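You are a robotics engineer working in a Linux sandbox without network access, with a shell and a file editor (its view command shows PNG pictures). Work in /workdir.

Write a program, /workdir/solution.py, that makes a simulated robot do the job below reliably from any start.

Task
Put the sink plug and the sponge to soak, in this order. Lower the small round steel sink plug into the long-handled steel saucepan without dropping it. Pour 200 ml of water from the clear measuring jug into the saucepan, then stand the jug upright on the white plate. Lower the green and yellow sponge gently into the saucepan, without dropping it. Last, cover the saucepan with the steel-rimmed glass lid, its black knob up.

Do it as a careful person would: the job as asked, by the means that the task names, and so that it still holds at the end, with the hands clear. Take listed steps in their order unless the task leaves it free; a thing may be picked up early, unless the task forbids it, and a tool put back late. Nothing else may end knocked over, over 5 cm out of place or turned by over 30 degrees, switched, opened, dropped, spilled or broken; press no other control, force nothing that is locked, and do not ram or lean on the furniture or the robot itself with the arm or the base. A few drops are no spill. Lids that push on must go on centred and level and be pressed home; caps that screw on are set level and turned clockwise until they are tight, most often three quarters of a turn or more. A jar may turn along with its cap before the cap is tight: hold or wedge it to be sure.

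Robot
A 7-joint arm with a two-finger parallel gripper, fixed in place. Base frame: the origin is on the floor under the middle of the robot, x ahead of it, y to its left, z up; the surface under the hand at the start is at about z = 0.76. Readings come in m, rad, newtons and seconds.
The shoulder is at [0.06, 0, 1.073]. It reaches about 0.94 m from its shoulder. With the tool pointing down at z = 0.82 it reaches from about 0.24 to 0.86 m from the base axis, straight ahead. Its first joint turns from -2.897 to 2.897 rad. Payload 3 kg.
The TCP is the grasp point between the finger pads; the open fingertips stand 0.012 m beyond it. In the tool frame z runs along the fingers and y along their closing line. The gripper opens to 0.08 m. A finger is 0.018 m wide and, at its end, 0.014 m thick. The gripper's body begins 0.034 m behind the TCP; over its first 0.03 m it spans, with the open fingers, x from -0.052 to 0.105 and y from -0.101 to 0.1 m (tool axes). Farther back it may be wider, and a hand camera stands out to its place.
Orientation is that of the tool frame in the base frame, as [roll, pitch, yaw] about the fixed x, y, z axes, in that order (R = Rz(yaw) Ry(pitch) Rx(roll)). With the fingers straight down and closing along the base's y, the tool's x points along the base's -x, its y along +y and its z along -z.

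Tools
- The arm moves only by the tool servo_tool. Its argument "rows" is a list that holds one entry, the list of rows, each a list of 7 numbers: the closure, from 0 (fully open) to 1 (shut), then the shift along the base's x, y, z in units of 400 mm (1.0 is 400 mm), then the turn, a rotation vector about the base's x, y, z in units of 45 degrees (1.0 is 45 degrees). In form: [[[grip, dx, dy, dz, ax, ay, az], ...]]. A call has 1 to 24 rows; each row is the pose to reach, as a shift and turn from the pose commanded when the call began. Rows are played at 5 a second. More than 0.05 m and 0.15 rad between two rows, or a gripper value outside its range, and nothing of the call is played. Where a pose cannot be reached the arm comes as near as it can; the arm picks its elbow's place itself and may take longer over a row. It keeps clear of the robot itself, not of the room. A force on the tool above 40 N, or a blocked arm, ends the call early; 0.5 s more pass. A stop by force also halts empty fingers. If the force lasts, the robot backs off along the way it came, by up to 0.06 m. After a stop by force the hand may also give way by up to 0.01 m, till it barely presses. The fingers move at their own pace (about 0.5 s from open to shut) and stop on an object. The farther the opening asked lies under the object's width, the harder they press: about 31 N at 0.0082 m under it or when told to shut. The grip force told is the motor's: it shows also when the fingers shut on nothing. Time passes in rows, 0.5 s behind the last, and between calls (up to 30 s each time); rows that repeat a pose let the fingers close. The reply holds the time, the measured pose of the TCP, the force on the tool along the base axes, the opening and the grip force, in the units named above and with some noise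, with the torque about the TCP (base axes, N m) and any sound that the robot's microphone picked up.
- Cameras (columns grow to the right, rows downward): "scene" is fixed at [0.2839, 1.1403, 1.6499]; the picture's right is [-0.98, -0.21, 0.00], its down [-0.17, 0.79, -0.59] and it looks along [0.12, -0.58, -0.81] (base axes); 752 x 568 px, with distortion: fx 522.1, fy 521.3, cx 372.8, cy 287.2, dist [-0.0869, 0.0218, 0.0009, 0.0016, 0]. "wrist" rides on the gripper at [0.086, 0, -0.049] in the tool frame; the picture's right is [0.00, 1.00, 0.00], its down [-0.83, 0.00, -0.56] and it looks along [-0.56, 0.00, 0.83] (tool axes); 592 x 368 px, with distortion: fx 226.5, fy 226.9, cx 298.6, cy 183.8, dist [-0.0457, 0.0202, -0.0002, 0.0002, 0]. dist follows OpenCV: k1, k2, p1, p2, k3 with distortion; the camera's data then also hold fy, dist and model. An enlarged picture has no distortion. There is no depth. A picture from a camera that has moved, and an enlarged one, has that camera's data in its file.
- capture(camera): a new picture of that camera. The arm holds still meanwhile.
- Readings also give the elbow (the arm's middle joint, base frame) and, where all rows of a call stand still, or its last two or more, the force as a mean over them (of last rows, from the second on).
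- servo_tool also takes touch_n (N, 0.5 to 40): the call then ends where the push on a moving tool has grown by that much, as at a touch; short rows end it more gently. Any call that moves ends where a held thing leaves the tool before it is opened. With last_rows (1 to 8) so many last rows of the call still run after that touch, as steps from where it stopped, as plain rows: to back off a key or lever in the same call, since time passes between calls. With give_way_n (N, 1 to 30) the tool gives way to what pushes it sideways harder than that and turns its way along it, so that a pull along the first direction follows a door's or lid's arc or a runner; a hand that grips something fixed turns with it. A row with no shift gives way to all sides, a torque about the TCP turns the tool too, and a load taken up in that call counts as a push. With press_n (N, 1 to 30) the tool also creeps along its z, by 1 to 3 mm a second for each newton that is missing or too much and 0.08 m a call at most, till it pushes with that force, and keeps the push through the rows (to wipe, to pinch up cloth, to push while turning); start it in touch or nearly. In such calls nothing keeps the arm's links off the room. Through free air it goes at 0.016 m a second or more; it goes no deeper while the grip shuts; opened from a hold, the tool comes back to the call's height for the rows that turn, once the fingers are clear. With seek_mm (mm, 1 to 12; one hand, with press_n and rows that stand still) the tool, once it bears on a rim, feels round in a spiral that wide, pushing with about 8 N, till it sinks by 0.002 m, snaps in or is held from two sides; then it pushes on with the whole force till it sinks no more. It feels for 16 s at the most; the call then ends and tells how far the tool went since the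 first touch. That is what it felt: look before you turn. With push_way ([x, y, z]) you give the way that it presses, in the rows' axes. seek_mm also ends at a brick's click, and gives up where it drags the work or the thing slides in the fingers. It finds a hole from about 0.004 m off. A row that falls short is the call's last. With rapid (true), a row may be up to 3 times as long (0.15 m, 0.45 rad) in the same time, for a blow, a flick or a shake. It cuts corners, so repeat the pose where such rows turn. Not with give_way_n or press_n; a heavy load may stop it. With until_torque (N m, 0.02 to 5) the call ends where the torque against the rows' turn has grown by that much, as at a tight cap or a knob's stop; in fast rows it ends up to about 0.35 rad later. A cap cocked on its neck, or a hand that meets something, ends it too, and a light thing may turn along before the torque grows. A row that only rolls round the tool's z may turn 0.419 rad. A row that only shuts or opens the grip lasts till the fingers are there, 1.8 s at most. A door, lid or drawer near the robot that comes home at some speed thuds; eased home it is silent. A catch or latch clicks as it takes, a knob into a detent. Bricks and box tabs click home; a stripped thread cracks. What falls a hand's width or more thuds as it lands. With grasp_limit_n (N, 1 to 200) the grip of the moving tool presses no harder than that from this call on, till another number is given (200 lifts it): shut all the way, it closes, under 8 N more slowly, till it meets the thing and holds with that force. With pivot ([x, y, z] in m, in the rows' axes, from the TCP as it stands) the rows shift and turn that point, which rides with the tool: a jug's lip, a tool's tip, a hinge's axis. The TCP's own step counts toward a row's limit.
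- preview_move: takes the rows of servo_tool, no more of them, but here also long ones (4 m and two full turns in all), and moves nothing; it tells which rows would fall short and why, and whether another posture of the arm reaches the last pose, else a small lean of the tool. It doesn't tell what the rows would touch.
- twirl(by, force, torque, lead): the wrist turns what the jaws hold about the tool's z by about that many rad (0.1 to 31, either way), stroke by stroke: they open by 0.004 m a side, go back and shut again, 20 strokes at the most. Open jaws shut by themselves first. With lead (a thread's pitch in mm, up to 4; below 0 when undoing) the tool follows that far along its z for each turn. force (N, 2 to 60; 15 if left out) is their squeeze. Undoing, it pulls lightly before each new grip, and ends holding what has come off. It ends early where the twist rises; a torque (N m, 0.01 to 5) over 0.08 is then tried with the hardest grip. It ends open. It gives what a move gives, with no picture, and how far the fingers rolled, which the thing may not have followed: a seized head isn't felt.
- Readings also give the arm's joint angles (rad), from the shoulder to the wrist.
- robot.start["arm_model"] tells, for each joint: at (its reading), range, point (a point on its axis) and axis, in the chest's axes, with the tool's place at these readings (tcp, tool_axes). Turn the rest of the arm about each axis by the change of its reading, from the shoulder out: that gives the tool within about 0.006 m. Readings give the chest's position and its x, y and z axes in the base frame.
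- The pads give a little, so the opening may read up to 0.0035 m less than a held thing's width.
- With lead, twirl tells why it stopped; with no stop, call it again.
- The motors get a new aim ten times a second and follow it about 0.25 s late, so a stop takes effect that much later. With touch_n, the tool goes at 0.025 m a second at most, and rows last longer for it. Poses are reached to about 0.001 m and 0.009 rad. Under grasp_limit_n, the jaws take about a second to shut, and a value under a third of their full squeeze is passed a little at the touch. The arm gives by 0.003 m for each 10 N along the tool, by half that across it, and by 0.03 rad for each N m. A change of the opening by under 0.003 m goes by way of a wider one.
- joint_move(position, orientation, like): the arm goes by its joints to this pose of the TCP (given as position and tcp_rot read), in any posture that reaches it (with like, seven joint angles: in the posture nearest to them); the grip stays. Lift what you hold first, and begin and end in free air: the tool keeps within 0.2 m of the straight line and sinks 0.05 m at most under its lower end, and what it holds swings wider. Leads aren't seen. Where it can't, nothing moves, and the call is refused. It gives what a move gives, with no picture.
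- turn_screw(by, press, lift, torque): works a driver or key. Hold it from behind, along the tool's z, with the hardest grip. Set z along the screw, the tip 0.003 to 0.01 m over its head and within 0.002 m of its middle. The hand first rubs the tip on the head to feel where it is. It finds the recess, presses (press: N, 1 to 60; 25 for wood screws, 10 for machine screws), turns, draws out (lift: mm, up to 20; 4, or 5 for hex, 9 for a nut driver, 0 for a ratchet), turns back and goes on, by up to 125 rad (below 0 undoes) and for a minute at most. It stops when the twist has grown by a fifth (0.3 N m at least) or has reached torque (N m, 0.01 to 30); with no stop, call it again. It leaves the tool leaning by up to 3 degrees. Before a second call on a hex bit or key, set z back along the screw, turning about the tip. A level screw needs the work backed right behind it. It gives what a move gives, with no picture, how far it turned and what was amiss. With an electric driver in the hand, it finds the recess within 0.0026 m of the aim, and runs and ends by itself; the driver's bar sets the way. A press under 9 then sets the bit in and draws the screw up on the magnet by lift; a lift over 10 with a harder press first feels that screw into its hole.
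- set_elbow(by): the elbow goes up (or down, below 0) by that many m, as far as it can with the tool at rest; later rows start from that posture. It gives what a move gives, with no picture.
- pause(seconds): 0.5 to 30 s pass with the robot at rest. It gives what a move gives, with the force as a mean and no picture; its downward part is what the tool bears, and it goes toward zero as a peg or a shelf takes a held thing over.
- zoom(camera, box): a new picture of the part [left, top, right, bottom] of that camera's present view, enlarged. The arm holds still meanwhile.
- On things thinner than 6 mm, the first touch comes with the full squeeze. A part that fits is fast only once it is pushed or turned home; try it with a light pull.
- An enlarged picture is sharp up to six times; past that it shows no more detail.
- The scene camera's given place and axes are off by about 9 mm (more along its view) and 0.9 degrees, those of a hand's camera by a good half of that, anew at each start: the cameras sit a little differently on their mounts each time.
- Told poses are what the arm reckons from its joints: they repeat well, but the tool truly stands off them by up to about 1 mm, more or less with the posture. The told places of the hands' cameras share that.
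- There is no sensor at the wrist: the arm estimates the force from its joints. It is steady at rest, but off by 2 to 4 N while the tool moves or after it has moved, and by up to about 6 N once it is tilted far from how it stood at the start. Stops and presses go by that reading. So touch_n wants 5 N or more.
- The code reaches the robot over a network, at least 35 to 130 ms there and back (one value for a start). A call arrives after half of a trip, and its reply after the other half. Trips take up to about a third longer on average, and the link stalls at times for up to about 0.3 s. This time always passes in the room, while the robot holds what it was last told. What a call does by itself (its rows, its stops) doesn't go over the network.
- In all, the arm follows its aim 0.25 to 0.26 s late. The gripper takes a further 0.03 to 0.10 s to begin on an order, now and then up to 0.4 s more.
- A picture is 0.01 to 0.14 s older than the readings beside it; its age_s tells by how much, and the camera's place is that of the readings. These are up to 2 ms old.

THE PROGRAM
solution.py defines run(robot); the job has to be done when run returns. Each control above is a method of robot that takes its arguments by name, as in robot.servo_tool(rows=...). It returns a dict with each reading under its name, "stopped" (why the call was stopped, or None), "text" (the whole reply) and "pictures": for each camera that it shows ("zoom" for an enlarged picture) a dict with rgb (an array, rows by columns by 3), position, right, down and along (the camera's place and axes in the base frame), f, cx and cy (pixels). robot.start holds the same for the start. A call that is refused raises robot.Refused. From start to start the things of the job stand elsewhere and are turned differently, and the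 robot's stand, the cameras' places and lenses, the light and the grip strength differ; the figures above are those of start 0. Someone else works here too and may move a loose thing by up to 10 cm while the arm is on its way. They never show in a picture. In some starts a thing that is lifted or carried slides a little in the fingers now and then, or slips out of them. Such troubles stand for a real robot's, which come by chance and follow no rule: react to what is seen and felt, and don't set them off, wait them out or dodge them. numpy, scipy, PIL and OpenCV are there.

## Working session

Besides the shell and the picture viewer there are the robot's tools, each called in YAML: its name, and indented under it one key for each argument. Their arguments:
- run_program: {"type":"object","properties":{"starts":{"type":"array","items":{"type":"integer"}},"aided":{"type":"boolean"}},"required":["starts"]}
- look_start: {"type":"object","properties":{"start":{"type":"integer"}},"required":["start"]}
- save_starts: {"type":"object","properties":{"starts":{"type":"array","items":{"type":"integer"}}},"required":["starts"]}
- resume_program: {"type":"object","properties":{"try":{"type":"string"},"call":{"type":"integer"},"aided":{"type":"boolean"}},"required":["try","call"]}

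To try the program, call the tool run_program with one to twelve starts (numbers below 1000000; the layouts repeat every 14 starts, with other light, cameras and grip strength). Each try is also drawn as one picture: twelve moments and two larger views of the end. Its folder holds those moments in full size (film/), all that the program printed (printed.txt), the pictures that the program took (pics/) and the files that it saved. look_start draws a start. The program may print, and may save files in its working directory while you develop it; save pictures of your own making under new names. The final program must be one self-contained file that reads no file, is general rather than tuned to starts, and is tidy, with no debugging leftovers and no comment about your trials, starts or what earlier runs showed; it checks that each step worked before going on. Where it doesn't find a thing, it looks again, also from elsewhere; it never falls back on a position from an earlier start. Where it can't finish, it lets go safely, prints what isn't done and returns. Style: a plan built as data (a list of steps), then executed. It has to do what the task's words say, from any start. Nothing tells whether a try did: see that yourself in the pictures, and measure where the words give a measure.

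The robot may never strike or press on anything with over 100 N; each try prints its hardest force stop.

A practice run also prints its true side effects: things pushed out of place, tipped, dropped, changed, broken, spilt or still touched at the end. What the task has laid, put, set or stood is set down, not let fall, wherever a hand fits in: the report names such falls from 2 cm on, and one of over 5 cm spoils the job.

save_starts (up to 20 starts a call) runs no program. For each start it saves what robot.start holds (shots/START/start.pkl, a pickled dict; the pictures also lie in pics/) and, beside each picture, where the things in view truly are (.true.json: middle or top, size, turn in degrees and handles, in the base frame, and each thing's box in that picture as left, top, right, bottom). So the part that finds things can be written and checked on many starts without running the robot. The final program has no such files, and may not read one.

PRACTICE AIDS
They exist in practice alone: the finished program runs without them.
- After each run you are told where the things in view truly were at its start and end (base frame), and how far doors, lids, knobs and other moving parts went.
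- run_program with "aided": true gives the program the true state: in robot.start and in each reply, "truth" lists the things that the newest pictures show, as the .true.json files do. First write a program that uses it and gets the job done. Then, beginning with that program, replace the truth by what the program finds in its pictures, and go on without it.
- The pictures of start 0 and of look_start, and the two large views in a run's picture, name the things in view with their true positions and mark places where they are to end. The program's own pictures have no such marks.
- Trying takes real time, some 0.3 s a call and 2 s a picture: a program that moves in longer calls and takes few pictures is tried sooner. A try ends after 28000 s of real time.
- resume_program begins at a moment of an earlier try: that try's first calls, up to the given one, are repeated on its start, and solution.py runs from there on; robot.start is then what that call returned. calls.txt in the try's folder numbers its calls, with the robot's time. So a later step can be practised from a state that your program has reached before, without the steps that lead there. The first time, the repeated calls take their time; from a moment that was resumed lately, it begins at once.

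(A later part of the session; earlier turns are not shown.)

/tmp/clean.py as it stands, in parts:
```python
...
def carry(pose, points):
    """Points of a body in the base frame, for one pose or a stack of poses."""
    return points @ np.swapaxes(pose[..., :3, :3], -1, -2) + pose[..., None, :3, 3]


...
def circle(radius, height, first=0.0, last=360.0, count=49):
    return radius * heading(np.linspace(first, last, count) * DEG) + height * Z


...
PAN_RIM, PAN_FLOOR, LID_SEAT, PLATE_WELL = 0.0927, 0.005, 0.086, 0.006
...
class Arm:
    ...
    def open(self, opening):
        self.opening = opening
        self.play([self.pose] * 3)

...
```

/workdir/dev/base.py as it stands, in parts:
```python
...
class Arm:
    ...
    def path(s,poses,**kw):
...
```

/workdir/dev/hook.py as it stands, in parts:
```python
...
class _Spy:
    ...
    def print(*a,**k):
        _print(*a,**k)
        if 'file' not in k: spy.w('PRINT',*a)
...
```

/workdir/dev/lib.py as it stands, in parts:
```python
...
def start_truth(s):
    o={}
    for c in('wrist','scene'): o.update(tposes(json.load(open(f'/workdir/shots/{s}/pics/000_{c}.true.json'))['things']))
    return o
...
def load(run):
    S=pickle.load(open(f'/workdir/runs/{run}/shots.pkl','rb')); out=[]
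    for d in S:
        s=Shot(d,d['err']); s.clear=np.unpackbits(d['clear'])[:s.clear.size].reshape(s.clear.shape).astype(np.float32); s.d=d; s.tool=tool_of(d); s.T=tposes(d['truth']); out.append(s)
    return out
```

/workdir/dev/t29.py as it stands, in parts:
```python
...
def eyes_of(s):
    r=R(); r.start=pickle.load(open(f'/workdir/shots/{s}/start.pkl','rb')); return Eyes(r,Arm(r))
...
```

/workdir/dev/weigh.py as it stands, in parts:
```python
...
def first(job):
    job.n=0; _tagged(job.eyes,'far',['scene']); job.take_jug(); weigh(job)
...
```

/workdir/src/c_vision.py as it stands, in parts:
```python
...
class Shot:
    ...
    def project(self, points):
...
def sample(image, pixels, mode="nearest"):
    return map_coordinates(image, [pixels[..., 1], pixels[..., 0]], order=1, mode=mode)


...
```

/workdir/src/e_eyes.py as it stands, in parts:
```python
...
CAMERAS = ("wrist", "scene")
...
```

```bash
cd /workdir && sed -n 1,330p src/f_job.py
```

```text
# ---------------------------------------------------------------- the job

POUR_ML = 200
ATTEMPTS = 8
YAWS = np.arange(0, 360, 10) * DEG


class Grasp(NamedTuple):
    opening: float
    squeeze: float  # newtons at most
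    widths: tuple  # between which the jaws hold the thing
    entry: float = 0.0  # how far the fingers come in along the thing's x


GRASPS = {"plug": Grasp(0.044, 200, (0.008, 0.024)), "jug": Grasp(0.044, 200, (0.017, 0.026), 0.006),
          "sponge": Grasp(0.08, 6, (0.025, 0.062)), "lid": Grasp(0.066, 200, (0.025, 0.044))}
NEEDED = ("saucepan", "plate", *GRASPS)


def jug_grip(lean):
    """The handle's top pinched with the fingertips braced against the wall, so that the jug cannot swivel."""
    return shift(0.0555 + 0.0105 * np.cos(lean) + 0.009 * np.sin(lean), 0, 0.127) @ pointing(0, lean)


def pouring(pan, yaw, tilt):
    """The jug at this tilt with its lip over the saucepan, as low as its belly allows."""
    height = PAN_RIM + np.interp(tilt / DEG, (0, 30, 50, 58, 70), (0.217, 0.115, 0.057, 0.045, 0.035))
    return standing(place(pan), yaw) @ shift(0.033, 0, height) @ turn(-tilt * Y) @ shift(-JUG_LIP)


def pours(pan, seat):
    """The tool's ways of tipping the jug, from each side of the saucepan."""
    return [[pouring(pan, yaw, tilt * DEG) @ np.linalg.inv(seat) for tilt in (0, 30, 50, 76)] for yaw in YAWS]


def descents(target, height, seat):
    """The tool's ways of lowering a thing, level, onto the middle of another."""
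    return [[standing(place(target), yaw, z) @ np.linalg.inv(seat) for z in (CARRY, TABLE + height)] for yaw in YAWS]


class Job:
    """The steps of the job and their checks. Each step can be begun anew after a setback."""

    def __init__(self, robot):
        self.arm = Arm(robot)
        self.eyes = Eyes(robot, self.arm)
        self.taken_from = self.full_ml = self.left_ml = None
        self.offsets = {}  # of the placed things from the middles of their targets

    def cost(self, options, opening, ignore=(), target=None, load=None):
        """How hard each option (a row of tool poses) is for the arm, and how near it comes to other things."""
        options = np.array(options)
        hand = carry(options, np.r_[HAND, HAND_CAMERA, finger(opening, 1), finger(opening, -1)])
        points = hand if load is None else np.concatenate([hand, carry(options, load)], 2)
        others = np.concatenate([posts(name, pose)[1 if name == target else 0:]
                                 for name, pose in self.eyes.where.items() if name not in ignore])
        offsets = points[..., None, :] - others[:, :3]
        room = np.maximum(np.hypot(offsets[..., 0], offsets[..., 1]) - others[:, 3], offsets[..., 2]).min((1, 2, 3))
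        return self.arm.chain.strain(options).max(1) + np.interp(room, (-0.1, 0.003, 0.012, 0.03), (100, 5, 1, 0))

    def choose(self, options, costs):
        """The index of the cheapest option, with a small liking for those that need little turning."""
        twist = self.arm.chain.twist
        costs = costs + 0.1 * abs(twist(np.array(options)[:, 0]) - twist(self.arm.pose))
        if costs.min() > 8:
            raise Setback("there is no safe way for the hand")
        return costs.argmin()

    def holds(self, name):
        low, high = GRASPS[name].widths
        return low < self.arm.width < high and self.arm.reading["finger_force"] > 1.2

    def check_hold(self):
        if not self.holds(self.eyes.held):
            raise Setback(f"the {self.eyes.held} left the tool")

    def confirm(self, name, trust):
        """Look whether a thing is still at its place, if need be from elsewhere; give the little that it is off."""
        arm, here, old = self.arm, self.arm.pose, self.eyes.where[name]
        new = self.eyes.find(name, trust)
        period = {"jug": 2 * np.pi, "sponge": np.pi}.get(name, 1e-9)
        angle = (yaw_of(new) - yaw_of(old) + period / 2) % period - period / 2
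        if apart(new, old) > 0.007 or abs(angle) > 0.15:
            raise Setback(f"the {name} is not where the hand went")
        if gap(here, arm.pose)[0] > 0.005:
            arm.swing(at_height(here, self.eyes.free_height), **GENTLY)
            arm.glide(here, **GENTLY)
        return shift(place(new)) @ turn(angle * Z) @ shift(-place(old))

    def watch(self, name):
        """Glance at a thing just under the hand, which may hide it, in case it is being moved."""
        old = self.eyes.where[name]
        if self.eyes.glance(name, 0.15) and apart(self.eyes.where[name], old) > 0.01:
            raise Setback(f"the {name} is no longer under the hand")
        self.eyes.where[name] = old

    def hover(self, name, grips, dislikes):
        """Take the hand over a thing for the best of these grips (tool poses in its frame); give the tool's goal."""
        pose = self.eyes.where[name]
        options = [[pose @ grip, at_height(pose @ grip, HOVER)] for grip in grips]
        goal, above = options[self.choose(options, self.cost(options, GRASPS[name].opening, [name]) + dislikes)]
        self.arm.jump(above)
        return self.confirm(name, 0.05) @ goal

    def pick(self, name, grips, dislikes):
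        """Take a thing by the best of these grips, and lift it."""
        arm, eyes, grasp = self.arm, self.eyes, GRASPS[name]
        if eyes.held == name:
            return
        goal, pose = self.hover(name, grips, dislikes), eyes.where[name]
        arm.opening, back = grasp.opening, shift(grasp.entry * pose[:3, 0])
        arm.glide(at_height(back @ goal, HOVER - 0.03), shift(0.04 * Z) @ back @ goal)
        self.confirm(name, 0.15)
        if arm.glide(back @ goal, goal, touch=12):
            arm.glide(back @ arm.pose)
            raise Setback(f"the fingers met something on their way to the {name}")
        arm.shut(grasp.squeeze)
        if not self.holds(name):
            arm.open(grasp.opening)
            arm.glide(back @ arm.pose)
            raise Setback(f"the fingers missed the {name}")
        del eyes.where[name]
        eyes.held, eyes.seat, self.taken_from = name, np.linalg.inv(arm.pose) @ pose, pose
        free = shift(0.012 * Z - 1.5 * place(back)) @ goal
        arm.glide(free, at_height(free, eyes.free_height), **GENTLY)
        self.check_hold()

    def bring(self, target, ways, ignore=(), **pace):
        """Carry what is held to the start of the best of ways(the target's pose); give that way's index."""
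        arm, eyes = self.arm, self.eyes
        options, load = ways(eyes.where[target]), carry(eyes.seat, bulk(eyes.held))
        index = self.choose(options, self.cost(options, arm.width + 0.02, ignore, target, load))
        arm.swing(options[index][0], **pace)
        self.check_hold()
        self.confirm(target, 0.05)
        return index

    def set_down(self, goal, target=None):
        """Lower what is held till it is felt to stand at this pose."""
        arm, goal = self.arm, goal @ np.linalg.inv(self.eyes.seat)
        arm.glide(shift(0.025 * Z) @ goal, speed=0.1, spin=0.4)
        if target:
            self.watch(target)
        for _ in range(3):
            arm.glide(shift(-0.012 * Z) @ goal, speed=0.012, touch=6)
            if arm.pose[2, 3] < goal[2, 3] + 0.004:
                break

    def release(self, opening):
        eyes, pose = self.eyes, self.arm.pose @ self.eyes.seat
        eyes.where[eyes.held], eyes.held = standing(place(pose), yaw_of(pose)), None
        self.arm.open(opening)

    def get_clear(self):
        """Note if a thing has left the fingers, and raise the hand over all that stands on the table."""
        arm, eyes = self.arm, self.eyes
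        if eyes.held:
            arm.pause(2)
            if not self.holds(eyes.held):
                self.release(0.03)
        arm.rise(eyes.free_height)

    def let_go(self):
        """Put what is held back where it was taken from."""
        if self.eyes.held:
            self.arm.swing(at_height(self.taken_from, CARRY) @ np.linalg.inv(self.eyes.seat), **GENTLY)
            self.set_down(self.taken_from)
            self.release(min(GRASPS[self.eyes.held].opening + 0.01, 0.08))
        self.arm.rise(HOVER + 0.1)

    def survey(self):
        self.eyes.survey()
        for name in NEEDED:
            if name not in self.eyes.where:
                self.eyes.find(name)

    def put_plug(self):
        """The hand is wider than the saucepan, so it dips in at one side, rolled so that one end of it goes in too."""
        arm, eyes = self.arm, self.eyes
        choices = lattice(YAWS, np.array([0, -15, 15]) * DEG)
        self.pick("plug", [shift(0.026 * Z) @ pointing(*choice) for choice in choices], 8 * abs(choices[:, 1]))

        def dips(pan):
            rolled = pointing() @ turn(-16 * DEG * X) @ turn(3 * DEG * Y)
            return [[standing(place(pan), yaw) @ shift(0, -aside, z) @ rolled
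                     for aside, z in ((0.034, CARRY - TABLE + 0.03), (0.034, 0.09), (0.038, 0.07), (0.038, 0.044))]
                    for yaw in YAWS]

        index = self.bring("saucepan", dips)
        above, rim, inside, floor = dips(eyes.where["saucepan"])[index]
        arm.glide(above, rim, speed=0.1)
        self.watch("saucepan")
        arm.glide(inside, shift(-0.002 * Z) @ floor, speed=0.02, touch=7)
        if arm.pose[2, 3] > floor[2, 3] + 0.008:
            raise Setback("the hand does not get down into the saucepan")
        self.release(0.03)
        arm.glide(inside, rim, speed=0.05)

    def jug_grips(self):
        """The grips on the jug, and how ill the lean of each suits the saucepan and the plate."""
        where, leans, dislikes = self.eyes.where, np.array([10, 16, 22, 28, 34]) * DEG, []
        for seat in (np.linalg.inv(jug_grip(lean)) for lean in leans):
            ways = {"saucepan": pours(where["saucepan"], seat), "plate": descents(where["plate"], PLATE_WELL, seat)}
            dislikes.append(sum(self.cost(ways[target], 0.044, ["jug"], target, carry(seat, bulk("jug"))).min()
                                for target in ways))
        return [jug_grip(lean) for lean in leans], dislikes + leans - min(dislikes)

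    def gauge(self):
        self.hover("jug", *self.jug_grips())
        self.full_ml = self.left_ml = self.eyes.gauge()
        print(f"The jug holds about {self.full_ml:.0f} ml.")

    def take_jug(self):
        self.pick("jug", *self.jug_grips())
        self.eyes.sight_held()

    def pour(self):
        """Tip the jug just so far that it keeps all but the wanted amount."""
        arm, eyes = self.arm, self.eyes

        def tip(goal, spin):
            tilts = np.linspace(tilt_of(eyes.pose_of("jug")), goal, 12)[1:]
            arm.glide(*(pouring(pan, yaw, tilt) @ np.linalg.inv(eyes.seat) for tilt in tilts), speed=0.13, spin=spin)

        self.take_jug()
        yaw = YAWS[self.bring("saucepan", lambda pan: pours(pan, eyes.seat), **GENTLY)]
        pan = eyes.where["saucepan"]
        last = tilt_leaving(self.full_ml - POUR_ML)
        try:
            shown = tilt_leaving(self.left_ml) - 7 * DEG
            tip(shown, 0.4)
            eyes.sight_held()
            shown = max(shown, tilt_of(eyes.pose_of("jug")))
            self.watch("saucepan")
            for _ in range(5):
                tip(tilt_of(eyes.pose_of("jug")) + 0.8 * (last - shown), 0.12)
                arm.pause(3)
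                eyes.sight_held()
                shown = eyes.read_tilt()
                self.left_ml = min(self.left_ml, tilted_ml(shown))
                if self.has_poured(5):
                    break
        finally:
            tip(0, 0.4)
        print(f"Poured about {self.full_ml - self.left_ml:.0f} ml.")

    def stand_jug(self):
        arm, eyes = self.arm, self.eyes
        self.take_jug()
        yaw = YAWS[self.bring("plate", lambda plate: descents(plate, PLATE_WELL, eyes.seat), **GENTLY)]
        self.set_down(standing(place(eyes.where["plate"]), yaw, TABLE + PLATE_WELL), "plate")
        self.release(0.055)
        arm.glide(shift(0.005 * heading(yaw)) @ arm.pose)

    def put_sponge(self):
        """The hand stays over the rim, so the sponge is laid aslant, one end in the water and one on the plug."""
        arm, eyes = self.arm, self.eyes
        side = np.arctan2(self.offsets["plug"][1], self.offsets["plug"][0])

        def dips(pan, flip):
            return [[standing(place(pan) + self.offsets["plug"], side + angle * DEG, z) @ shift(-0.017 * X)
                     @ pointing(flip) for z in (HOVER, TABLE + PAN_RIM - 0.032)] for angle in (0, 6, -6)]

        awkward = {flip: self.cost(dips(eyes.where["saucepan"], flip), 0.07, ["plug", "sponge"], "saucepan").min()
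                   for flip in (0, np.pi)}
        choices = lattice((0, np.pi), awkward, (1, 0.5, 0))
        grips = [turn(end * Z) @ shift(0.028 * slant, 0, 0.029) @ pointing(0, 22 * DEG * slant) @ turn(flip * Z)
                 for end, flip, slant in choices]
        self.pick("sponge", grips, [awkward[flip] + 2 * (1 - slant) for _, flip, slant in choices])
        flips = [flip for flip in awkward if eyes.seat[0, 3] * np.cos(flip) < 0.005]

        def ways(pan):
            return [way for flip in flips for way in dips(pan, flip)]

        index = self.bring("saucepan", ways, ["plug"])
        above, floor = ways(eyes.where["saucepan"])[index]
        arm.glide(above, shift(0.02 * Z) @ floor, speed=0.1)
        self.watch("saucepan")
        arm.glide(floor, speed=0.02, touch=7)
        self.release(0.072)

    def put_lid(self):
        eyes = self.eyes
        choices = lattice(YAWS, np.array([0, 10, 20, 30, -40, -50]) * DEG)
        self.pick("lid", [shift(0.05 * Z) @ pointing(*choice) for choice in choices], 2 * abs(choices[:, 1]))
        yaw = YAWS[self.bring("saucepan", lambda pan: descents(pan, LID_SEAT, eyes.seat), ["saucepan"])]
        eyes.sight_held()
        self.set_down(standing(place(eyes.where["saucepan"]), yaw, TABLE + LID_SEAT), "saucepan")
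        self.release(0.066)

    def knows(self, *names):
        return all(name in self.eyes.where for name in names)

    def knows_level(self):
        return self.full_ml is not None

    def has_poured(self, slack):
        return self.full_ml - self.left_ml > POUR_ML - slack

    def is_placed(self, name, target, height, slack):
        """Look whether a thing rests at this height within slack of its target's middle."""
        eyes, where = self.eyes, self.eyes.where
        if eyes.held or apart(where[name], where[target]) > 0.1 or not eyes.find_placed(name, target, TABLE + height):
            return False
        self.offsets[name] = place(where[name]) - place(where[target])
        return apart(where[name], where[target]) < slack

    def is_clear(self):
        return not self.eyes.held and self.arm.pose[2, 3] > HOVER + 0.09


class Step(NamedTuple):
    words: str
    action: Callable
    check: Callable
    wanted: tuple = ()


PLAN = [
    Step("find the things", Job.survey, Job.knows, NEEDED),
    Step("lower the plug into the saucepan", Job.put_plug, Job.is_placed, ("plug", "saucepan", PAN_FLOOR, 0.06)),
    Step("read the jug's level", Job.gauge, Job.knows_level),
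    Step(f"pour {POUR_ML} ml into the saucepan", Job.pour, Job.has_poured, (10,)),
    Step("stand the jug on the plate", Job.stand_jug, Job.is_placed, ("jug", "plate", PLATE_WELL, 0.025)),
    Step("lower the sponge into the saucepan", Job.put_sponge, Job.is_placed, ("sponge", "saucepan", PAN_FLOOR, 0.06)),
    Step("cover the saucepan with the lid", Job.put_lid, Job.is_placed, ("lid", "saucepan", LID_SEAT, 0.006)),
    Step("take the hand away", Job.let_go, Job.is_clear),
]
```

```bash
cd /workdir && sed -n 331,700p src/f_job.py; cat dev/hook.py dev/lib.py dev/ed.py
```

```text
def achieve(robot, job, step):
    """Work at a step till its check holds; tell whether it came to that."""
    for attempts_left in range(ATTEMPTS, -1, -1):
        try:
            job.get_clear()
            if step.check(job, *step.wanted):
                return True
            if attempts_left:
                step.action(job)
        except (Setback, robot.Refused) as reason:
            print(f"Setback in '{step.words}': {reason}.")
    return False


def run(robot):
    job = Job(robot)
    for number, step in enumerate(PLAN):
        if not achieve(robot, job, step):
            undone = PLAN[number:-1] if achieve(robot, job, PLAN[-1]) else PLAN[number:]
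            print("Not done:", "; ".join(step.words for step in undone))
            return
    print("All steps are done.")


# ======== development hook
import pickle, time, traceback
_run = run
_NAMES={'saucepan':'saucepan','plate':'side plate','lid':'saucepan lid','plug':'plug','sponge':'sponge','jug':'measuring jug','jar':'storage jar lid'}
class _Spy:
    def __init__(s,r): s.r=r; s.start=r.start; s.Refused=r.Refused; s.log=open('log.txt','w'); s.truth={t['name']:t for t in r.start.get('truth') or []}; s.n=0; s.t0=time.time(); s.shots=[]; s.held=None
    def w(s,*a): print(*a,file=s.log,flush=True)
    def __getattr__(s,name):
        def f(**kw):
            try: r=getattr(s.r,name)(**kw)
            except s.Refused as e: s.w('REFUSED',name,e); raise
            s.n+=1
            if name in('capture','zoom'):
                for t in r.get('truth') or []:
                    o=s.truth.get(t['name'])
                    if o and t['name']!=_NAMES.get(s.held) and 'centre' in t and np.linalg.norm(np.subtract(o['centre'],t['centre']))>0.003: s.w('MOVED',t['name'],o['centre'],o.get('yaw'),'->',t['centre'],t.get('yaw'),t.get('tilt'))
                    s.truth[t['name']]=t
                    e=s.__dict__.get('eyes')
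                    if e and e.held and t['name']==_NAMES[e.held]:
                        c=carry(e.seat,np.array([[{'jug':.0153}.get(e.held,0),0,SHAPES[e.held].height/2]]))[0]
                        s.w('   SEAT',e.held,np.round((carry(np.linalg.inv(e.arm.pose),np.array([t['centre']]))[0]-c)*1000,1).tolist(),'tilt',t.get('tilt'),'mine %.1f'%(tilt_of(e.pose_of(e.held))/DEG))
            else:
                extra=[l for l in r['text'].split('\n') if any(k in l for k in('reach','sound','heard','thud','clink'))]
                s.w(f"  #{s.n} {name} n={len(kw['rows'][0]) if 'rows' in kw else ''} t={r['t']} p={r['position']} rot={r['tcp_rot']} F={r['contact_force']} w={r['grip_width']} {r['finger_force']} q={np.round(r['joint angles'],2).tolist()}",r['stopped'] or '',*extra)
            return r
        return f
def _fmt(v):
    if isinstance(v,np.ndarray) and v.shape==(4,4): return f"<{np.round(place(v),4).tolist()} yaw {yaw_of(v)/DEG:.1f} tilt {np.arccos(np.clip(v[2,2],-1,1))/DEG:.1f}>"
    if isinstance(v,tuple): return '('+', '.join(map(_fmt,v))+')'
    if isinstance(v,(float,np.floating)): return f"{v:.3f}"
    return str(v) if isinstance(v,(str,int,bool,np.bool_,np.integer,type(None))) else '.'
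def run(robot):
    spy=_Spy(robot)
    def wrap(cls,name,after=None):
        old=getattr(cls,name)
        def new(self,*a,**k):
            r=old(self,*a,**k)
            spy.w(name,_fmt(a),'->',_fmt(r),after(self,a,r) if after else '',f'[{time.time()-spy.t0:.0f}s]'); return r
        setattr(cls,name,new)
    def tr(name,pose):
        t=spy.truth.get(_NAMES.get(name))
        if not t or pose is None: return ''
        c=carry(pose,np.array([[{'saucepan':.083,'jug':.0153}.get(name,0),0,{'saucepan':.0485}.get(name,SHAPES[name].height/2)]]))[0]
        return f"err {np.round((c-t['centre'])*1000,1).tolist()} true yaw {t.get('yaw')} tilt {t.get('tilt')}"
    global search, support, achieve, print
    _search,_support,_achieve,_print=search,support,achieve,print
    def support(*a,**k):
        spy.last=_support(*a,**k); return spy.last
    def search(shots,shape,around,reach,trust=0.0):
        r=_search(shots,shape,around,reach,trust); name,kind=[(n,k) for k,T in(('',SHAPES),('PLACED',PLACED)) for n in T if T[n] is shape][0]
        spy.w('   search',name+kind,[getattr(s,'id',-1) for s in shots],trust,_fmt(r),'q=%.2f'%quality(shots,shape,around if r is None else r,trust>0),tr(name,r)); return r
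    def achieve(robot,job,step):
        spy.w('STEP',step.words,f'[{time.time()-spy.t0:.0f}s]'); return _achieve(robot,job,step)
    def print(*a,**k):
        _print(*a,**k)
        if 'file' not in k: spy.w('PRINT',*a)
    _prep=Eyes.prepare
    def prep(self,camera,picture,target=None):
        s=_prep(self,camera,picture,target); s.id=len(spy.shots); d=dict(picture); rd=self.arm.reading; spy.eyes=self
        d.update(cam=camera,tag=str(target),tcp=rd['position'],rot=rd['tcp_rot'],q=rd['joint angles'],width=rd['grip_width'],truth=list(spy.truth.values()),clear=np.packbits(s.clear>0),err=s.error,held=self.held,seat=self.seat,where=dict(self.where),call=spy.n); spy.shots.append(d); spy.w('   shot',s.id,camera,target); return s
    Eyes.prepare=prep
    _holds=Job.holds
    def holds(self,name): spy.held=name; return _holds(self,name)
    Job.holds=holds
    wrap(Eyes,'sight_held',lambda s,a,r:'%.2f '%spy.last+f'sh{len(spy.shots)-2} '+_fmt(s.arm.pose@s.seat)+' grip '+_fmt(np.linalg.inv(s.seat))+' '+tr(s.held,s.arm.pose@s.seat))
    wrap(Eyes,'survey',lambda s,a,r:str({k:np.round(v*1000,1).tolist() for k,v in s.errors.items()})+' '.join(n+' '+tr(n,p) for n,p in s.where.items()))
    wrap(Eyes,'read_tilt',lambda s,a,r:f'{r/DEG:.1f} deg {tilted_ml(r):.0f} ml')
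    wrap(Job,'choose',lambda s,a,r:f"cost {a[1][r]:.2f} twist {s.arm.chain.twist(np.array(a[0][r][0]))/DEG:.0f}")
    def extra(s,a,r):
        if a[0]=='jug':
            for c in s.errors: s.zoom(c,'jug')
            return f'LEVELSHOTS {len(spy.shots)-2}'
        return ''
    wrap(Eyes,'find_placed',extra)
    try: _run(spy)
    except Exception: spy.w(traceback.format_exc()); _print(traceback.format_exc()[-600:])
    finally: pickle.dump(spy.shots,open('shots.pkl','wb'))
import glob,pickle,sys,json,time
sys.path.insert(0,'/workdir/dev')
from mont import mont
exec(compile(''.join(open(f).read() for f in sorted(glob.glob('/workdir/src/*.py'))),'solution','exec'))
np.set_printoptions(precision=2,suppress=True,linewidth=170)
NAMES={'saucepan':'saucepan','plate':'side plate','lid':'saucepan lid','plug':'plug','sponge':'sponge','jug':'measuring jug','jar':'storage jar lid'}
def tposes(things):
    T={t['name']:t for t in things}; out={}
    for k,n in NAMES.items():
        if n not in T: continue
        t=T[n]
        if k=='sponge':
            c=np.array(t['corners'])[:,:2]; d=[c[i]-c[0] for i in (1,2,3)]; d.sort(key=np.linalg.norm); yaw=np.arctan2(d[1][1],d[1][0])
        else: yaw=t['yaw']*DEG
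        out[k]=standing(t['centre'],yaw)@shift({'saucepan':-0.083,'jug':-0.0153}.get(k,0),0,0)
    if 'saucepan' in out: out['grinder']=out['saucepan']@shift(.15,.25,0)
    return out
def start_truth(s):
    o={}
    for c in('wrist','scene'): o.update(tposes(json.load(open(f'/workdir/shots/{s}/pics/000_{c}.true.json'))['things']))
    return o
def campose(d):
    T=np.eye(4); T[:3,3]=d['position']; T[:3,:3]=Rotation.from_matrix(np.column_stack([d['right'],d['down'],d['along']])).as_matrix(); return T
_st=pickle.load(open('/workdir/shots/8/start.pkl','rb')); _T=np.eye(4); _T[:3,3]=_st['position']; _T[:3,:3]=Rotation.from_euler('xyz',_st['tcp_rot']).as_matrix(); CAMT=np.linalg.inv(_T)@campose(_st['pictures']['wrist'])
def tool_of(d):
    if d['cam']=='wrist': return campose(d)@np.linalg.inv(CAMT)
    T=np.eye(4); T[:3,3]=d['tcp']; T[:3,:3]=Rotation.from_euler('xyz',d['rot']).as_matrix(); return T
def fingers_(w):
    return [np.r_[lattice((-.012,.012),(s*(w/2-.001),s*(w/2+.017)),(.014,)),lattice((-.014,.014),(s*(w/2-.001),s*(w/2+.029)),(-.022,-.04))] for s in(1,-1)]
def mk(d,err):
    s=Shot(d,err[d['cam']])
    if d['cam']=='wrist':
        for side in (1,-1): s.hide(carry(tool_of(d),finger(0.08 if d.get('width') is None else d['width'],side)))
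    return s
def draw(shot,items,scale=2,gain=1.0,crop=None):
    rgb=shot.picture['rgb']*(0.6+0.4*shot.clear[...,None])
    im=cv2.resize(np.clip(rgb[...,::-1]*gain,0,255).astype(np.uint8),None,fx=scale,fy=scale,interpolation=cv2.INTER_CUBIC)
    for pts in items:
        for u,v in shot.project(pts): cv2.circle(im,(int(((u+.5)*scale-.5)*16),int(((v+.5)*scale-.5)*16)),16,(0,255,0),-1,cv2.LINE_AA,4)
    if crop is not None:
        uv=shot.project(np.concatenate(items))*scale; c=(uv.min(0)+uv.max(0))/2; h=int((uv.max(0)-uv.min(0)).max()*crop)
        im=cv2.getRectSubPix(im,(h,h),tuple(map(float,c)))
    return im
def lines(name,pose): return [carry(pose,e.points) for e in [*SHAPES[name].rings,*SHAPES[name].marks]]
def load(run):
    S=pickle.load(open(f'/workdir/runs/{run}/shots.pkl','rb')); out=[]
    for d in S:
        s=Shot(d,d['err']); s.clear=np.unpackbits(d['clear'])[:s.clear.size].reshape(s.clear.shape).astype(np.float32); s.d=d; s.tool=tool_of(d); s.T=tposes(d['truth']); out.append(s)
    return out
def sub(f,a,b):
    f='/workdir/'+f; s=open(f).read(); assert s.count(a)==1,(f,a,s.count(a)); open(f,'w').write(s.replace(a,b))
def between(f,a,b,new):
    f='/workdir/'+f; s=open(f).read(); i=s.index(a); j=s.index(b,i) if b else len(s); open(f,'w').write(s[:i]+new+s[j:])
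```

```bash
cd /workdir && cat dev/t37.py; echo ------; cat dev/t29.py; echo ------; cat dev/t45.py; echo -----; cat dev/mont.py dev/v.py dev/q.py dev/sp.py; ls shots | tr '\n' ' '; ls runs | tail -40 | tr '\n' ' '; nproc
```

```text
from lib import *
import os
from multiprocessing import Pool
from t29 import eyes_of
def one(s):
    e=eyes_of(s); return s,apart(e.first_sight('saucepan'),start_truth(s)['saucepan'])
if __name__=='__main__':
    S=sorted(int(d) for d in os.listdir('/workdir/shots') if os.path.exists(f'/workdir/shots/{d}/start.pkl'))
    r=Pool(2).map(one,S); print(len(r),sorted(r,key=lambda x:-x[1])[:5])
------
from lib import *
import os
from multiprocessing import Pool
cv2.setNumThreads(1)
class R: pass
def eyes_of(s):
    r=R(); r.start=pickle.load(open(f'/workdir/shots/{s}/start.pkl','rb')); return Eyes(r,Arm(r))
def one(s):
    e=eyes_of(s); T=start_truth(s); sh=SHAPES['saucepan']; out=[]; bad=False
    for cam in('scene','wrist'):
        shot=e.first[cam]; p=search([shot],sh,e.focus,0.65)
        from dataclasses import replace
        t=search([shot],replace(sh,sure=-1),T['saucepan'],0.05)
        ok=p is not None and apart(p,T['saucepan'])<0.06
        bad|=(not ok) and (cam=='scene' or p is not None)
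        out.append(f"{cam[0]} {'ok' if ok else '--' if p is None else 'XX'} {0 if p is None else quality([shot],sh,p):.2f}"+('' if t is None else f" true {quality([shot],sh,t):.2f} r{support(product([shot],sh.rings),t):.2f} m{support(product([shot],sh.marks),t):.2f} dy{(yaw_of(t)-yaw_of(T['saucepan']))/DEG:.0f}"))
        bad|= cam=='scene' and t is not None and quality([shot],sh,t)<0.7
    return s,bad,out,[apart(e.focus,T[n]) if n in T else np.nan for n in NEEDED],place(np.linalg.inv(T['saucepan'])@e.focus)[:2],place(np.linalg.inv(T['saucepan'])@e.arm.pose)[:2]
if __name__=='__main__':
    S=sorted(int(d) for d in os.listdir('/workdir/shots') if os.path.exists(f'/workdir/shots/{d}/start.pkl'))
    res=Pool(2).map(one,S)
    for s,bad,out,*_ in res:
        if bad: print(s,s%14,*out)
    print(len(res),NEEDED,np.nanmax([r[3] for r in res],0))
    print(*[f'{r[0]}:{r[4]}{r[5]}' for r in res[:16]],sep='\n')
------
from lib import *
from multiprocessing import Pool
from types import SimpleNamespace as NS
cv2.setNumThreads(1)
def one(s):
    r=NS(start=pickle.load(open(f'/workdir/shots/{s}/start.pkl','rb'))); job=Job(r); T=start_truth(s); rng=np.random.default_rng(s); out=[]
    T.setdefault('jar',T['saucepan']@shift(-.345,.015,0))
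    for name in('plug','lid','sponge','jug'):
        n=0
        while n<(24 if name in('plug','lid') else 10):
            p=shift(rng.uniform(.04,.1)*heading(rng.uniform(0,7)))@T[name]; a=posts(name,p); b=np.concatenate([posts(k,v) for k,v in T.items() if k!=name])
            room=(np.linalg.norm(a[:,None,:2]-b[:,:2],axis=2)-a[:,None,3]-b[:,3]).min()
            if room<.005: continue
            n+=1; job.eyes.where={**T,name:p}; job.offsets['plug']=.045*heading(job.arm.chain.bearing(place(T['saucepan']))+np.pi)
            def pick(nm,grips,dis):
                o=[[p@g,at_height(p@g,HOVER)] for g in grips]; c=job.cost(o,GRASPS[nm].opening,[nm])+dis
                out.append((name,s,c.min(),room,apart(p,shift(job.arm.chain.points[0])))); raise Setback()
            job.pick=pick
            try: {'plug':job.put_plug,'lid':job.put_lid,'sponge':job.put_sponge,'jug':job.take_jug}[name]()
            except Setback: pass
    return out
if __name__=='__main__':
    R=sum(Pool(2).map(one,range(14)),[])
    for name in('plug','lid','sponge','jug'):
        A=[r for r in R if r[0]==name]; print(name,len(A),'>4:',sum(r[2]>4 for r in A),*['%d:c%.0f room%.3f r%.3f;'%r[1:] for r in A if r[2]>7.7])
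-----
import sys,cv2,numpy as np
def mont(files,out,cols=2,W=752):
    ims=[cv2.imread(f) if isinstance(f,str) else f for f in files]
    ims=[cv2.resize(i,(W,int(i.shape[0]*W/i.shape[1])),interpolation=cv2.INTER_AREA if i.shape[1]>W else cv2.INTER_CUBIC) for i in ims]
    rows=[]
    for k in range(0,len(ims),cols):
        r=ims[k:k+cols]; H=max(i.shape[0] for i in r)
        r=[np.pad(i,((0,H-i.shape[0]),(0,0),(0,0))) for i in r]+[np.zeros((H,W,3),np.uint8)]*(cols-len(r))
        rows.append(np.hstack(r))
    cv2.imwrite(out,np.vstack(rows))
if __name__=='__main__':
    mont(sys.argv[4:],sys.argv[1],int(sys.argv[2]),int(sys.argv[3]))
from lib import *
S=load(sys.argv[1]); ims=[]
for i in sys.argv[4:]:
    s=S[int(i)]; d=s.d; it=[]
    if d['held']==d['tag']=='jug': it=[carry(s.tool@d['seat'],e.points) for e in (HELD['jug']['wrist'] if d['cam']=='wrist' else HELD['jug']['scene'])]
    elif d['held']==d['tag']: it=lines(d['held'],s.tool@d['seat'])
    im=draw(s,it,1,min(2,110/d['rgb'].mean()*.8)); cv2.putText(im,f"{i} {d['tag']}",(5,18),0,.6,(0,255,255)); ims.append(im)
mont(ims,'/workdir/view/a.png',int(sys.argv[2]),int(sys.argv[3]))
import sys,re,glob,collections
import numpy as np
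R=collections.defaultdict(list)
for pat in sys.argv[1:]:
  for f in sorted(glob.glob(f'/workdir/runs/{pat}*/log.txt')):
    step=''
    for l in open(f):
        if l.startswith('STEP'): step=l.split()[1]+l.split()[3][:3]
        m=re.match(r'\s+search (\w+) \[([\d, -]+)\] (\S+) (None|<.*>) q=(\S+)(?: err \[(.*?)\])?',l)
        if m and (step!='findthi' or m[2].count(',')>2):
            e=np.hypot(*map(float,m[6].split(',')[:2])) if m[6] else np.nan
            R[(step,m[1],m[3],m[2].count(',')+1)].append((float(m[5]),m[4]=='None',e,f.split('/')[-2][9:]))
for k,v in R.items():
    v.sort(); es=sorted((x[2],x[3]) for x in v if x[2]==x[2])
    print(*k,'n',len(v),'miss',sum(x[1] for x in v),'low',*['%.2f@%s'%(x[0],x[3]) for x in v[:3]],'med %.2f'%v[len(v)//2][0],'err',*['%.1f@%s'%x for x in es[-2:]])
import sys,cv2,glob,numpy as np
sys.path.insert(0,'/workdir/dev')
from mont import mont
ims=[]
for r in sorted(sum((glob.glob(f'/workdir/runs/{p}*') for p in sys.argv[3:]),[])):
    def green(f):
        im=cv2.imread(f).astype(float)+5; h,w=im.shape[:2]; im=im[h//4:-h//4,w//3:-w//3]; return ((im[...,1]>1.25*im[...,2])&(im[...,1]>1.1*im[...,0])).mean()
    fs=sorted(glob.glob(r+'/pics/*zoom.png'))[-4:]; f=next((f for f in fs if green(f)>.1),fs[-1])
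    im=cv2.imread(f); cv2.putText(im,r.split('/')[-1],(5,40),0,1.2,(0,255,255),3); ims.append(im)
mont(ims,'/workdir/view/a.png',int(sys.argv[1]),int(sys.argv[2]))
0 1 10 11 12 13 14 15 16 17 18 19 2 3 33 38 4 41 42 43 44 45 46 47 48 49 5 50 51 52 53 54 55 56 57 58 59 6 60 61 62 63 64 65 66 67 68 69 7 70 71 72 73 74 75 76 77 78 79 8 80 81 82 83 84 85 86 87 88 89 9 90 91 92 93 94 95 96 97 98 024_start54 024_start55 024_start56 024_start57 024_start58 024_start59 024_start60 024_start61 024_start62 025_start63 025_start64 025_start65 025_start66 025_start67 025_start68 026_start51 026_start59 026_start69 026_start70 026_start71 026_start72 026_start74 026_start77 026_start78 026_start79 027_start1008 027_start1009 027_start1010 027_start1011 027_start1012 027_start1013 027_start1014 027_start1015 027_start1016 027_start1017 027_start1018 027_start1019 028_start1008 028_start1017 028_start1019 2
```

save_starts:
  starts: [1008,1009,1010,1011,1012,1013,1014,1015,1016,1017,1018,1019,20,21,22,23,24,25,26,27]

```text
shots/1008: start.pkl, pics/000_scene.true.json, pics/000_wrist.true.json
shots/1009: start.pkl, pics/000_scene.true.json, pics/000_wrist.true.json
shots/1010: start.pkl, pics/000_scene.true.json, pics/000_wrist.true.json
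shots/1011: start.pkl, pics/000_scene.true.json, pics/000_wrist.true.json
shots/1012: start.pkl, pics/000_scene.true.json, pics/000_wrist.true.json
shots/1013: start.pkl, pics/000_scene.true.json, pics/000_wrist.true.json
shots/1014: start.pkl, pics/000_scene.true.json, pics/000_wrist.true.json
shots/1015: start.pkl, pics/000_scene.true.json, pics/000_wrist.true.json
shots/1016: start.pkl, pics/000_scene.true.json, pics/000_wrist.true.json
shots/1017: start.pkl, pics/000_scene.true.json, pics/000_wrist.true.json
shots/1018: start.pkl, pics/000_scene.true.json, pics/000_wrist.true.json
shots/1019: start.pkl, pics/000_scene.true.json, pics/000_wrist.true.json
shots/20: start.pkl, pics/000_scene.true.json, pics/000_wrist.true.json
shots/21: start.pkl, pics/000_scene.true.json, pics/000_wrist.true.json
shots/22: start.pkl, pics/000_scene.true.json, pics/000_wrist.true.json
shots/23: start.pkl, pics/000_scene.true.json, pics/000_wrist.true.json
shots/24: start.pkl, pics/000_scene.true.json, pics/000_wrist.true.json
shots/25: start.pkl, pics/000_scene.true.json, pics/000_wrist.true.json
shots/26: start.pkl, pics/000_scene.true.json, pics/000_wrist.true.json
shots/27: start.pkl, pics/000_scene.true.json, pics/000_wrist.true.json
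```

```bash
cd /workdir/dev && cat > t46.py <<'EOF'
from lib import *
import os
from t29 import eyes_of
S=sorted(int(d) for d in os.listdir('/workdir/shots') if os.path.exists(f'/workdir/shots/{d}/start.pkl'))
R={c:[] for c in CAMERAS}
for s in S:
    e=eyes_of(s); T=start_truth(s)
    for c in CAMERAS:
        sh=e.first[c]; L=np.log(cv2.GaussianBlur(sh.picture["rgb"].astype(np.float32), (0, 0), 0.8) + 8); g=L[...,1]-L[...,0]; y=L[...,1]-L[...,2]; l=L.mean(-1)
        row=[s]
        for n,(i,o,h) in {'plate':(.04,.088,.02),'saucepan':(0,.08,PAN_RIM)}.items():
            if n not in T: row+=[np.nan]*3; continue
            px=sh.project(carry(T[n],np.concatenate([circle(r,h) for r in np.linspace(i,o,5)[1:]])))
            row+=[np.median(sample(a,px)) for a in(g,y,l)]
        row+=[np.median(g),np.median(y),np.median(l)]
        for pc in(70,90):
            m=(l>np.percentile(l,pc))&(sh.picture['rgb'].max(-1)<250); row+=[np.median(g[m]),np.median(y[m])]
        R[c].append(row)
for c in CAMERAS:
    A=np.array(R[c]); print(c,'s | plate g y l | pan g y l | med g y l | top30 g y | top10 g y'); print(np.nanmean(A,0)); print(np.nanstd(A,0))
    for r in A[np.argsort(-np.hypot(A[:,4],A[:,5]))[:8]]: print(r)
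    for k in(7,10,12): d=A[:,4:6]-A[:,k:k+2]; print('pan - est',k,np.nanmean(d,0),np.nanstd(d,0),np.nanmin(d,0),np.nanmax(d,0))
EOF
python t46.py
```

```text
wrist s | plate g y l | pan g y l | med g y l | top30 g y | top10 g y
[166.42  -0.02   0.02   5.09   0.     0.02   4.69  -0.03   0.04   4.61   0.02   0.01   0.02   0.  ]
[314.05   0.1    0.05   0.6    0.04   0.04   0.23   0.04   0.04   0.14   0.04   0.04   0.04   0.04]
[1019.     -0.3     0.09    3.96   -0.18    0.05    3.79   -0.03    0.02    4.79    0.04   -0.02    0.04   -0.03]
[11.   -0.33  0.19  3.99 -0.07  0.1   4.75 -0.12  0.13  4.82 -0.05  0.1  -0.04  0.08]
[70.   -0.05  0.08  5.3  -0.06  0.11  4.51 -0.09  0.12  4.49 -0.04  0.1  -0.04  0.08]
[21.   -0.05  0.09  5.33 -0.05  0.11  4.72 -0.1   0.13  4.55 -0.04  0.11 -0.04  0.1 ]
[53.   -0.07  0.05  5.5  -0.09  0.07  4.72 -0.11  0.08  4.39 -0.07  0.05 -0.07  0.03]
[1015.      0.08   -0.03    5.52    0.09   -0.07    4.72    0.07   -0.06    4.54    0.1    -0.08    0.1    -0.1 ]
[93.   -0.05  0.05  5.43 -0.07  0.07  4.71 -0.1   0.09  4.64 -0.05  0.07 -0.04  0.05]
[71.   -0.09  0.04  5.4  -0.09  0.02  4.82 -0.12  0.04  4.7  -0.08  0.03 -0.09  0.04]
pan - est 7 [ 0.04 -0.02] [0.02 0.01] [-0.15 -0.05] [0.08 0.02]
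pan - est 10 [-0.02  0.01] [0.02 0.01] [-0.22 -0.02] [0.   0.07]
pan - est 12 [-0.02  0.02] [0.02 0.01] [-0.22 -0.02] [0.01 0.07]
scene s | plate g y l | pan g y l | med g y l | top30 g y | top10 g y
[166.42   0.01   0.01   5.44   0.01   0.01   4.81  -0.03   0.05   4.62   0.01   0.02   0.02  -0.  ]
[314.05   0.05   0.03   0.08   0.06   0.04   0.16   0.06   0.05   0.13   0.06   0.05   0.05   0.04]
[1008.      0.42   -0.02    5.42    0.42   -0.21    4.87    0.38   -0.19    4.53    0.44   -0.21    0.43   -0.22]
[21.   -0.1   0.1   5.39 -0.11  0.12  4.89 -0.16  0.16  4.31 -0.1   0.12 -0.1   0.1 ]
[94.    0.13 -0.06  5.48  0.14 -0.07  4.71  0.09 -0.01  4.67  0.12 -0.03  0.14 -0.09]
[90.   -0.04  0.05  5.46 -0.08  0.08  4.86 -0.12  0.1   4.41 -0.06  0.07 -0.06  0.05]
[66.    0.11 -0.02  5.43  0.1  -0.01  4.62  0.1   0.    4.63  0.12 -0.02  0.11 -0.03]
[51.   -0.02  0.07  5.38 -0.04  0.09  4.62 -0.09  0.16  4.58 -0.07  0.16 -0.02  0.06]
[11.   -0.01  0.06  5.54 -0.05  0.08  5.07 -0.11  0.13  4.62 -0.04  0.08 -0.04  0.06]
[70.   -0.01  0.07  5.27 -0.02  0.09  4.33 -0.07  0.15  4.44 -0.06  0.15 -0.01  0.06]
pan - est 7 [ 0.03 -0.04] [0.02 0.03] [-0.01 -0.09] [0.06 0.  ]
pan - est 10 [-0.01 -0.01] [0.02 0.03] [-0.03 -0.09] [0.04 0.02]
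pan - est 12 [-0.01  0.01] [0.01 0.01] [-0.03 -0.02] [0.02 0.04]
```

```bash
cd /workdir/dev && cat > t47.py <<'EOF'
from lib import *
import os
def cast(rgb):
    p=rgb[rgb.max(-1)<250].astype(float)+8; p=p[p.sum(1)>=np.percentile(p.sum(1),90)]
    m=np.median(p/p.mean(1,keepdims=True),0); return np.log(m[1]/m[0]),np.log(m[1]/m[2])
for r in sorted(glob.glob('/workdir/runs/02[68]*/shots.pkl')):
    S=pickle.load(open(r,'rb')); out=r.split('/')[-2]
    for c in CAMERAS:
        A=np.array([cast(d['rgb']) for d in S if d['cam']==c]); out+=f' | {c} first {A[0]} min {A.min(0)} max {A.max(0)}'
    print(out)
EOF
python t47.py; python - <<'EOF'
import pickle
for s in (1008,1019,11):
    d=pickle.load(open(f'/workdir/shots/{s}/start.pkl','rb'))
    for c in d['pictures']: print(s,c,{k:(v if k!='rgb' else v.mean((0,1)).round()) for k,v in d['pictures'][c].items() if k not in('position','right','down','along')})
EOF
```

```text
026_start51 | wrist first [0.03 0.06] min [0.01 0.03] max [0.05 0.08] | scene first [-0.02  0.06] min [-0.08  0.04] max [-0.01  0.18]
026_start59 | wrist first [-0.   -0.02] min [-0.   -0.05] max [0.03 0.  ] | scene first [-0.01 -0.  ] min [-0.01 -0.03] max [-0.    0.01]
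026_start69 | wrist first [ 0.07 -0.01] min [ 0.04 -0.02] max [0.08 0.06] | scene first [0.   0.02] min [-0.01  0.  ] max [0.   0.02]
026_start70 | wrist first [-0.04  0.08] min [-0.05  0.06] max [-0.01  0.11] | scene first [-0.01  0.06] min [-0.06  0.03] max [0.01 0.17]
026_start71 | wrist first [-0.09  0.04] min [-0.1   0.01] max [-0.06  0.05] | scene first [ 0.01 -0.01] min [ 0.01 -0.05] max [ 0.03 -0.01]
026_start72 | wrist first [ 0.02 -0.01] min [-0.01 -0.04] max [0.03 0.05] | scene first [ 0.   -0.02] min [-0.   -0.03] max [ 0.   -0.01]
026_start74 | wrist first [0.   0.01] min [-0.01 -0.01] max [0.03 0.04] | scene first [0.   0.03] min [ 0.   -0.01] max [0.02 0.04]
026_start77 | wrist first [ 0.01 -0.01] min [-0.01 -0.03] max [0.03 0.  ] | scene first [ 0.05 -0.03] min [ 0.02 -0.07] max [ 0.05 -0.01]
026_start78 | wrist first [ 0.09 -0.  ] min [ 0.06 -0.03] max [0.12 0.06] | scene first [ 0.05 -0.04] min [ 0.04 -0.05] max [ 0.06 -0.03]
026_start79 | wrist first [0.01 0.02] min [-0.01 -0.01] max [0.03 0.04] | scene first [-0.04  0.02] min [-0.06  0.  ] max [-0.03  0.09]
028_start1008 | wrist first [0.04 0.01] min [-0.01 -0.01] max [0.07 0.07] | scene first [ 0.44 -0.22] min [ 0.42 -0.25] max [ 0.44 -0.21]
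028_start1017 | wrist first [0.05 0.02] min [-0.02  0.  ] max [0.08 0.12] | scene first [ 0.04 -0.01] min [ 0.03 -0.03] max [0.06 0.  ]
028_start1019 | wrist first [ 0.04 -0.03] min [-0.03 -0.06] max [0.05 0.05] | scene first [ 0.03 -0.01] min [ 0.03 -0.04] max [ 0.04 -0.01]
1008 scene {'f': 573.7, 'cx': 372.8, 'cy': 287.2, 'fy': 572.9, 'dist': array([-0.0869,  0.0218,  0.0009,  0.0016,  0.    ]), 'model': 'radial', 'age_s': 0.101, 'rgb': array([ 62.,  93., 112.])}
1008 wrist {'f': 226.5, 'cx': 298.6, 'cy': 183.8, 'fy': 226.9, 'dist': array([-0.0457,  0.0202, -0.0002,  0.0002,  0.    ]), 'model': 'radial', 'age_s': 0.102, 'rgb': array([108., 108., 103.])}
1019 scene {'f': 478.0, 'cx': 372.8, 'cy': 287.2, 'fy': 477.3, 'dist': array([-0.0869,  0.0218,  0.0009,  0.0016,  0.    ]), 'model': 'radial', 'age_s': 0.027, 'rgb': array([92., 89., 85.])}
1019 wrist {'f': 226.5, 'cx': 298.6, 'cy': 183.8, 'fy': 226.9, 'dist': array([-0.0457,  0.0202, -0.0002,  0.0002,  0.    ]), 'model': 'radial', 'age_s': 0.026, 'rgb': array([99., 97., 95.])}
11 scene {'f': 582.3, 'cx': 372.8, 'cy': 287.2, 'fy': 581.4, 'dist': array([-0.0869,  0.0218,  0.0009,  0.0016,  0.    ]), 'model': 'radial', 'age_s': 0.115, 'rgb': array([112., 100.,  88.])}
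11 wrist {'f': 226.5, 'cx': 298.6, 'cy': 183.8, 'fy': 226.9, 'dist': array([-0.0457,  0.0202, -0.0002,  0.0002,  0.    ]), 'model': 'radial', 'age_s': 0.116, 'rgb': array([117., 105.,  91.])}
```

save_starts:
  starts: [2000,2001,2002,2003,2004,2005,2006,2007,2008,2009,2010,2011,2012,2013,2014,2015,2016,2017,2018,2019]

```text
shots/2000: start.pkl, pics/000_scene.true.json, pics/000_wrist.true.json
shots/2001: start.pkl, pics/000_scene.true.json, pics/000_wrist.true.json
shots/2002: start.pkl, pics/000_scene.true.json, pics/000_wrist.true.json
shots/2003: start.pkl, pics/000_scene.true.json, pics/000_wrist.true.json
shots/2004: start.pkl, pics/000_scene.true.json, pics/000_wrist.true.json
shots/2005: start.pkl, pics/000_scene.true.json, pics/000_wrist.true.json
shots/2006: start.pkl, pics/000_scene.true.json, pics/000_wrist.true.json
shots/2007: start.pkl, pics/000_scene.true.json, pics/000_wrist.true.json
shots/2008: start.pkl, pics/000_scene.true.json, pics/000_wrist.true.json
shots/2009: start.pkl, pics/000_scene.true.json, pics/000_wrist.true.json
shots/2010: start.pkl, pics/000_scene.true.json, pics/000_wrist.true.json
shots/2011: start.pkl, pics/000_scene.true.json, pics/000_wrist.true.json
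shots/2012: start.pkl, pics/000_scene.true.json, pics/000_wrist.true.json
shots/2013: start.pkl, pics/000_scene.true.json, pics/000_wrist.true.json
shots/2014: start.pkl, pics/000_scene.true.json, pics/000_wrist.true.json
shots/2015: start.pkl, pics/000_scene.true.json, pics/000_wrist.true.json
shots/2016: start.pkl, pics/000_scene.true.json, pics/000_wrist.true.json
shots/2017: start.pkl, pics/000_scene.true.json, pics/000_wrist.true.json
shots/2018: start.pkl, pics/000_scene.true.json, pics/000_wrist.true.json
shots/2019: start.pkl, pics/000_scene.true.json, pics/000_wrist.true.json
```

save_starts:
  starts: [2020,2021,2022,2023,2024,2025,2026,2027,2028,2029,2030,2031,2032,2033,2034,2035,2036,2037,2038,2039]

```text
shots/2020: start.pkl, pics/000_scene.true.json, pics/000_wrist.true.json
shots/2021: start.pkl, pics/000_scene.true.json, pics/000_wrist.true.json
shots/2022: start.pkl, pics/000_scene.true.json, pics/000_wrist.true.json
shots/2023: start.pkl, pics/000_scene.true.json, pics/000_wrist.true.json
shots/2024: start.pkl, pics/000_scene.true.json, pics/000_wrist.true.json
shots/2025: start.pkl, pics/000_scene.true.json, pics/000_wrist.true.json
shots/2026: start.pkl, pics/000_scene.true.json, pics/000_wrist.true.json
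shots/2027: start.pkl, pics/000_scene.true.json, pics/000_wrist.true.json
shots/2028: start.pkl, pics/000_scene.true.json, pics/000_wrist.true.json
shots/2029: start.pkl, pics/000_scene.true.json, pics/000_wrist.true.json
shots/2030: start.pkl, pics/000_scene.true.json, pics/000_wrist.true.json
shots/2031: start.pkl, pics/000_scene.true.json, pics/000_wrist.true.json
shots/2032: start.pkl, pics/000_scene.true.json, pics/000_wrist.true.json
shots/2033: start.pkl, pics/000_scene.true.json, pics/000_wrist.true.json
shots/2034: start.pkl, pics/000_scene.true.json, pics/000_wrist.true.json
shots/2035: start.pkl, pics/000_scene.true.json, pics/000_wrist.true.json
shots/2036: start.pkl, pics/000_scene.true.json, pics/000_wrist.true.json
shots/2037: start.pkl, pics/000_scene.true.json, pics/000_wrist.true.json
shots/2038: start.pkl, pics/000_scene.true.json, pics/000_wrist.true.json
shots/2039: start.pkl, pics/000_scene.true.json, pics/000_wrist.true.json
```

save_starts:
  starts: [2040,2041,2042,2043,2044,2045,2046,2047,2048,2049,2050,2051,2052,2053,2054,2055,2056,2057,2058,2059]

```text
shots/2040: start.pkl, pics/000_scene.true.json, pics/000_wrist.true.json
shots/2041: start.pkl, pics/000_scene.true.json, pics/000_wrist.true.json
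shots/2042: start.pkl, pics/000_scene.true.json, pics/000_wrist.true.json
shots/2043: start.pkl, pics/000_scene.true.json, pics/000_wrist.true.json
shots/2044: start.pkl, pics/000_scene.true.json, pics/000_wrist.true.json
shots/2045: start.pkl, pics/000_scene.true.json, pics/000_wrist.true.json
shots/2046: start.pkl, pics/000_scene.true.json, pics/000_wrist.true.json
shots/2047: start.pkl, pics/000_scene.true.json, pics/000_wrist.true.json
shots/2048: start.pkl, pics/000_scene.true.json, pics/000_wrist.true.json
shots/2049: start.pkl, pics/000_scene.true.json, pics/000_wrist.true.json
shots/2050: start.pkl, pics/000_scene.true.json, pics/000_wrist.true.json
shots/2051: start.pkl, pics/000_scene.true.json, pics/000_wrist.true.json
shots/2052: start.pkl, pics/000_scene.true.json, pics/000_wrist.true.json
shots/2053: start.pkl, pics/000_scene.true.json, pics/000_wrist.true.json
shots/2054: start.pkl, pics/000_scene.true.json, pics/000_wrist.true.json
shots/2055: start.pkl, pics/000_scene.true.json, pics/000_wrist.true.json
shots/2056: start.pkl, pics/000_scene.true.json, pics/000_wrist.true.json
shots/2057: start.pkl, pics/000_scene.true.json, pics/000_wrist.true.json
shots/2058: start.pkl, pics/000_scene.true.json, pics/000_wrist.true.json
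shots/2059: start.pkl, pics/000_scene.true.json, pics/000_wrist.true.json
```

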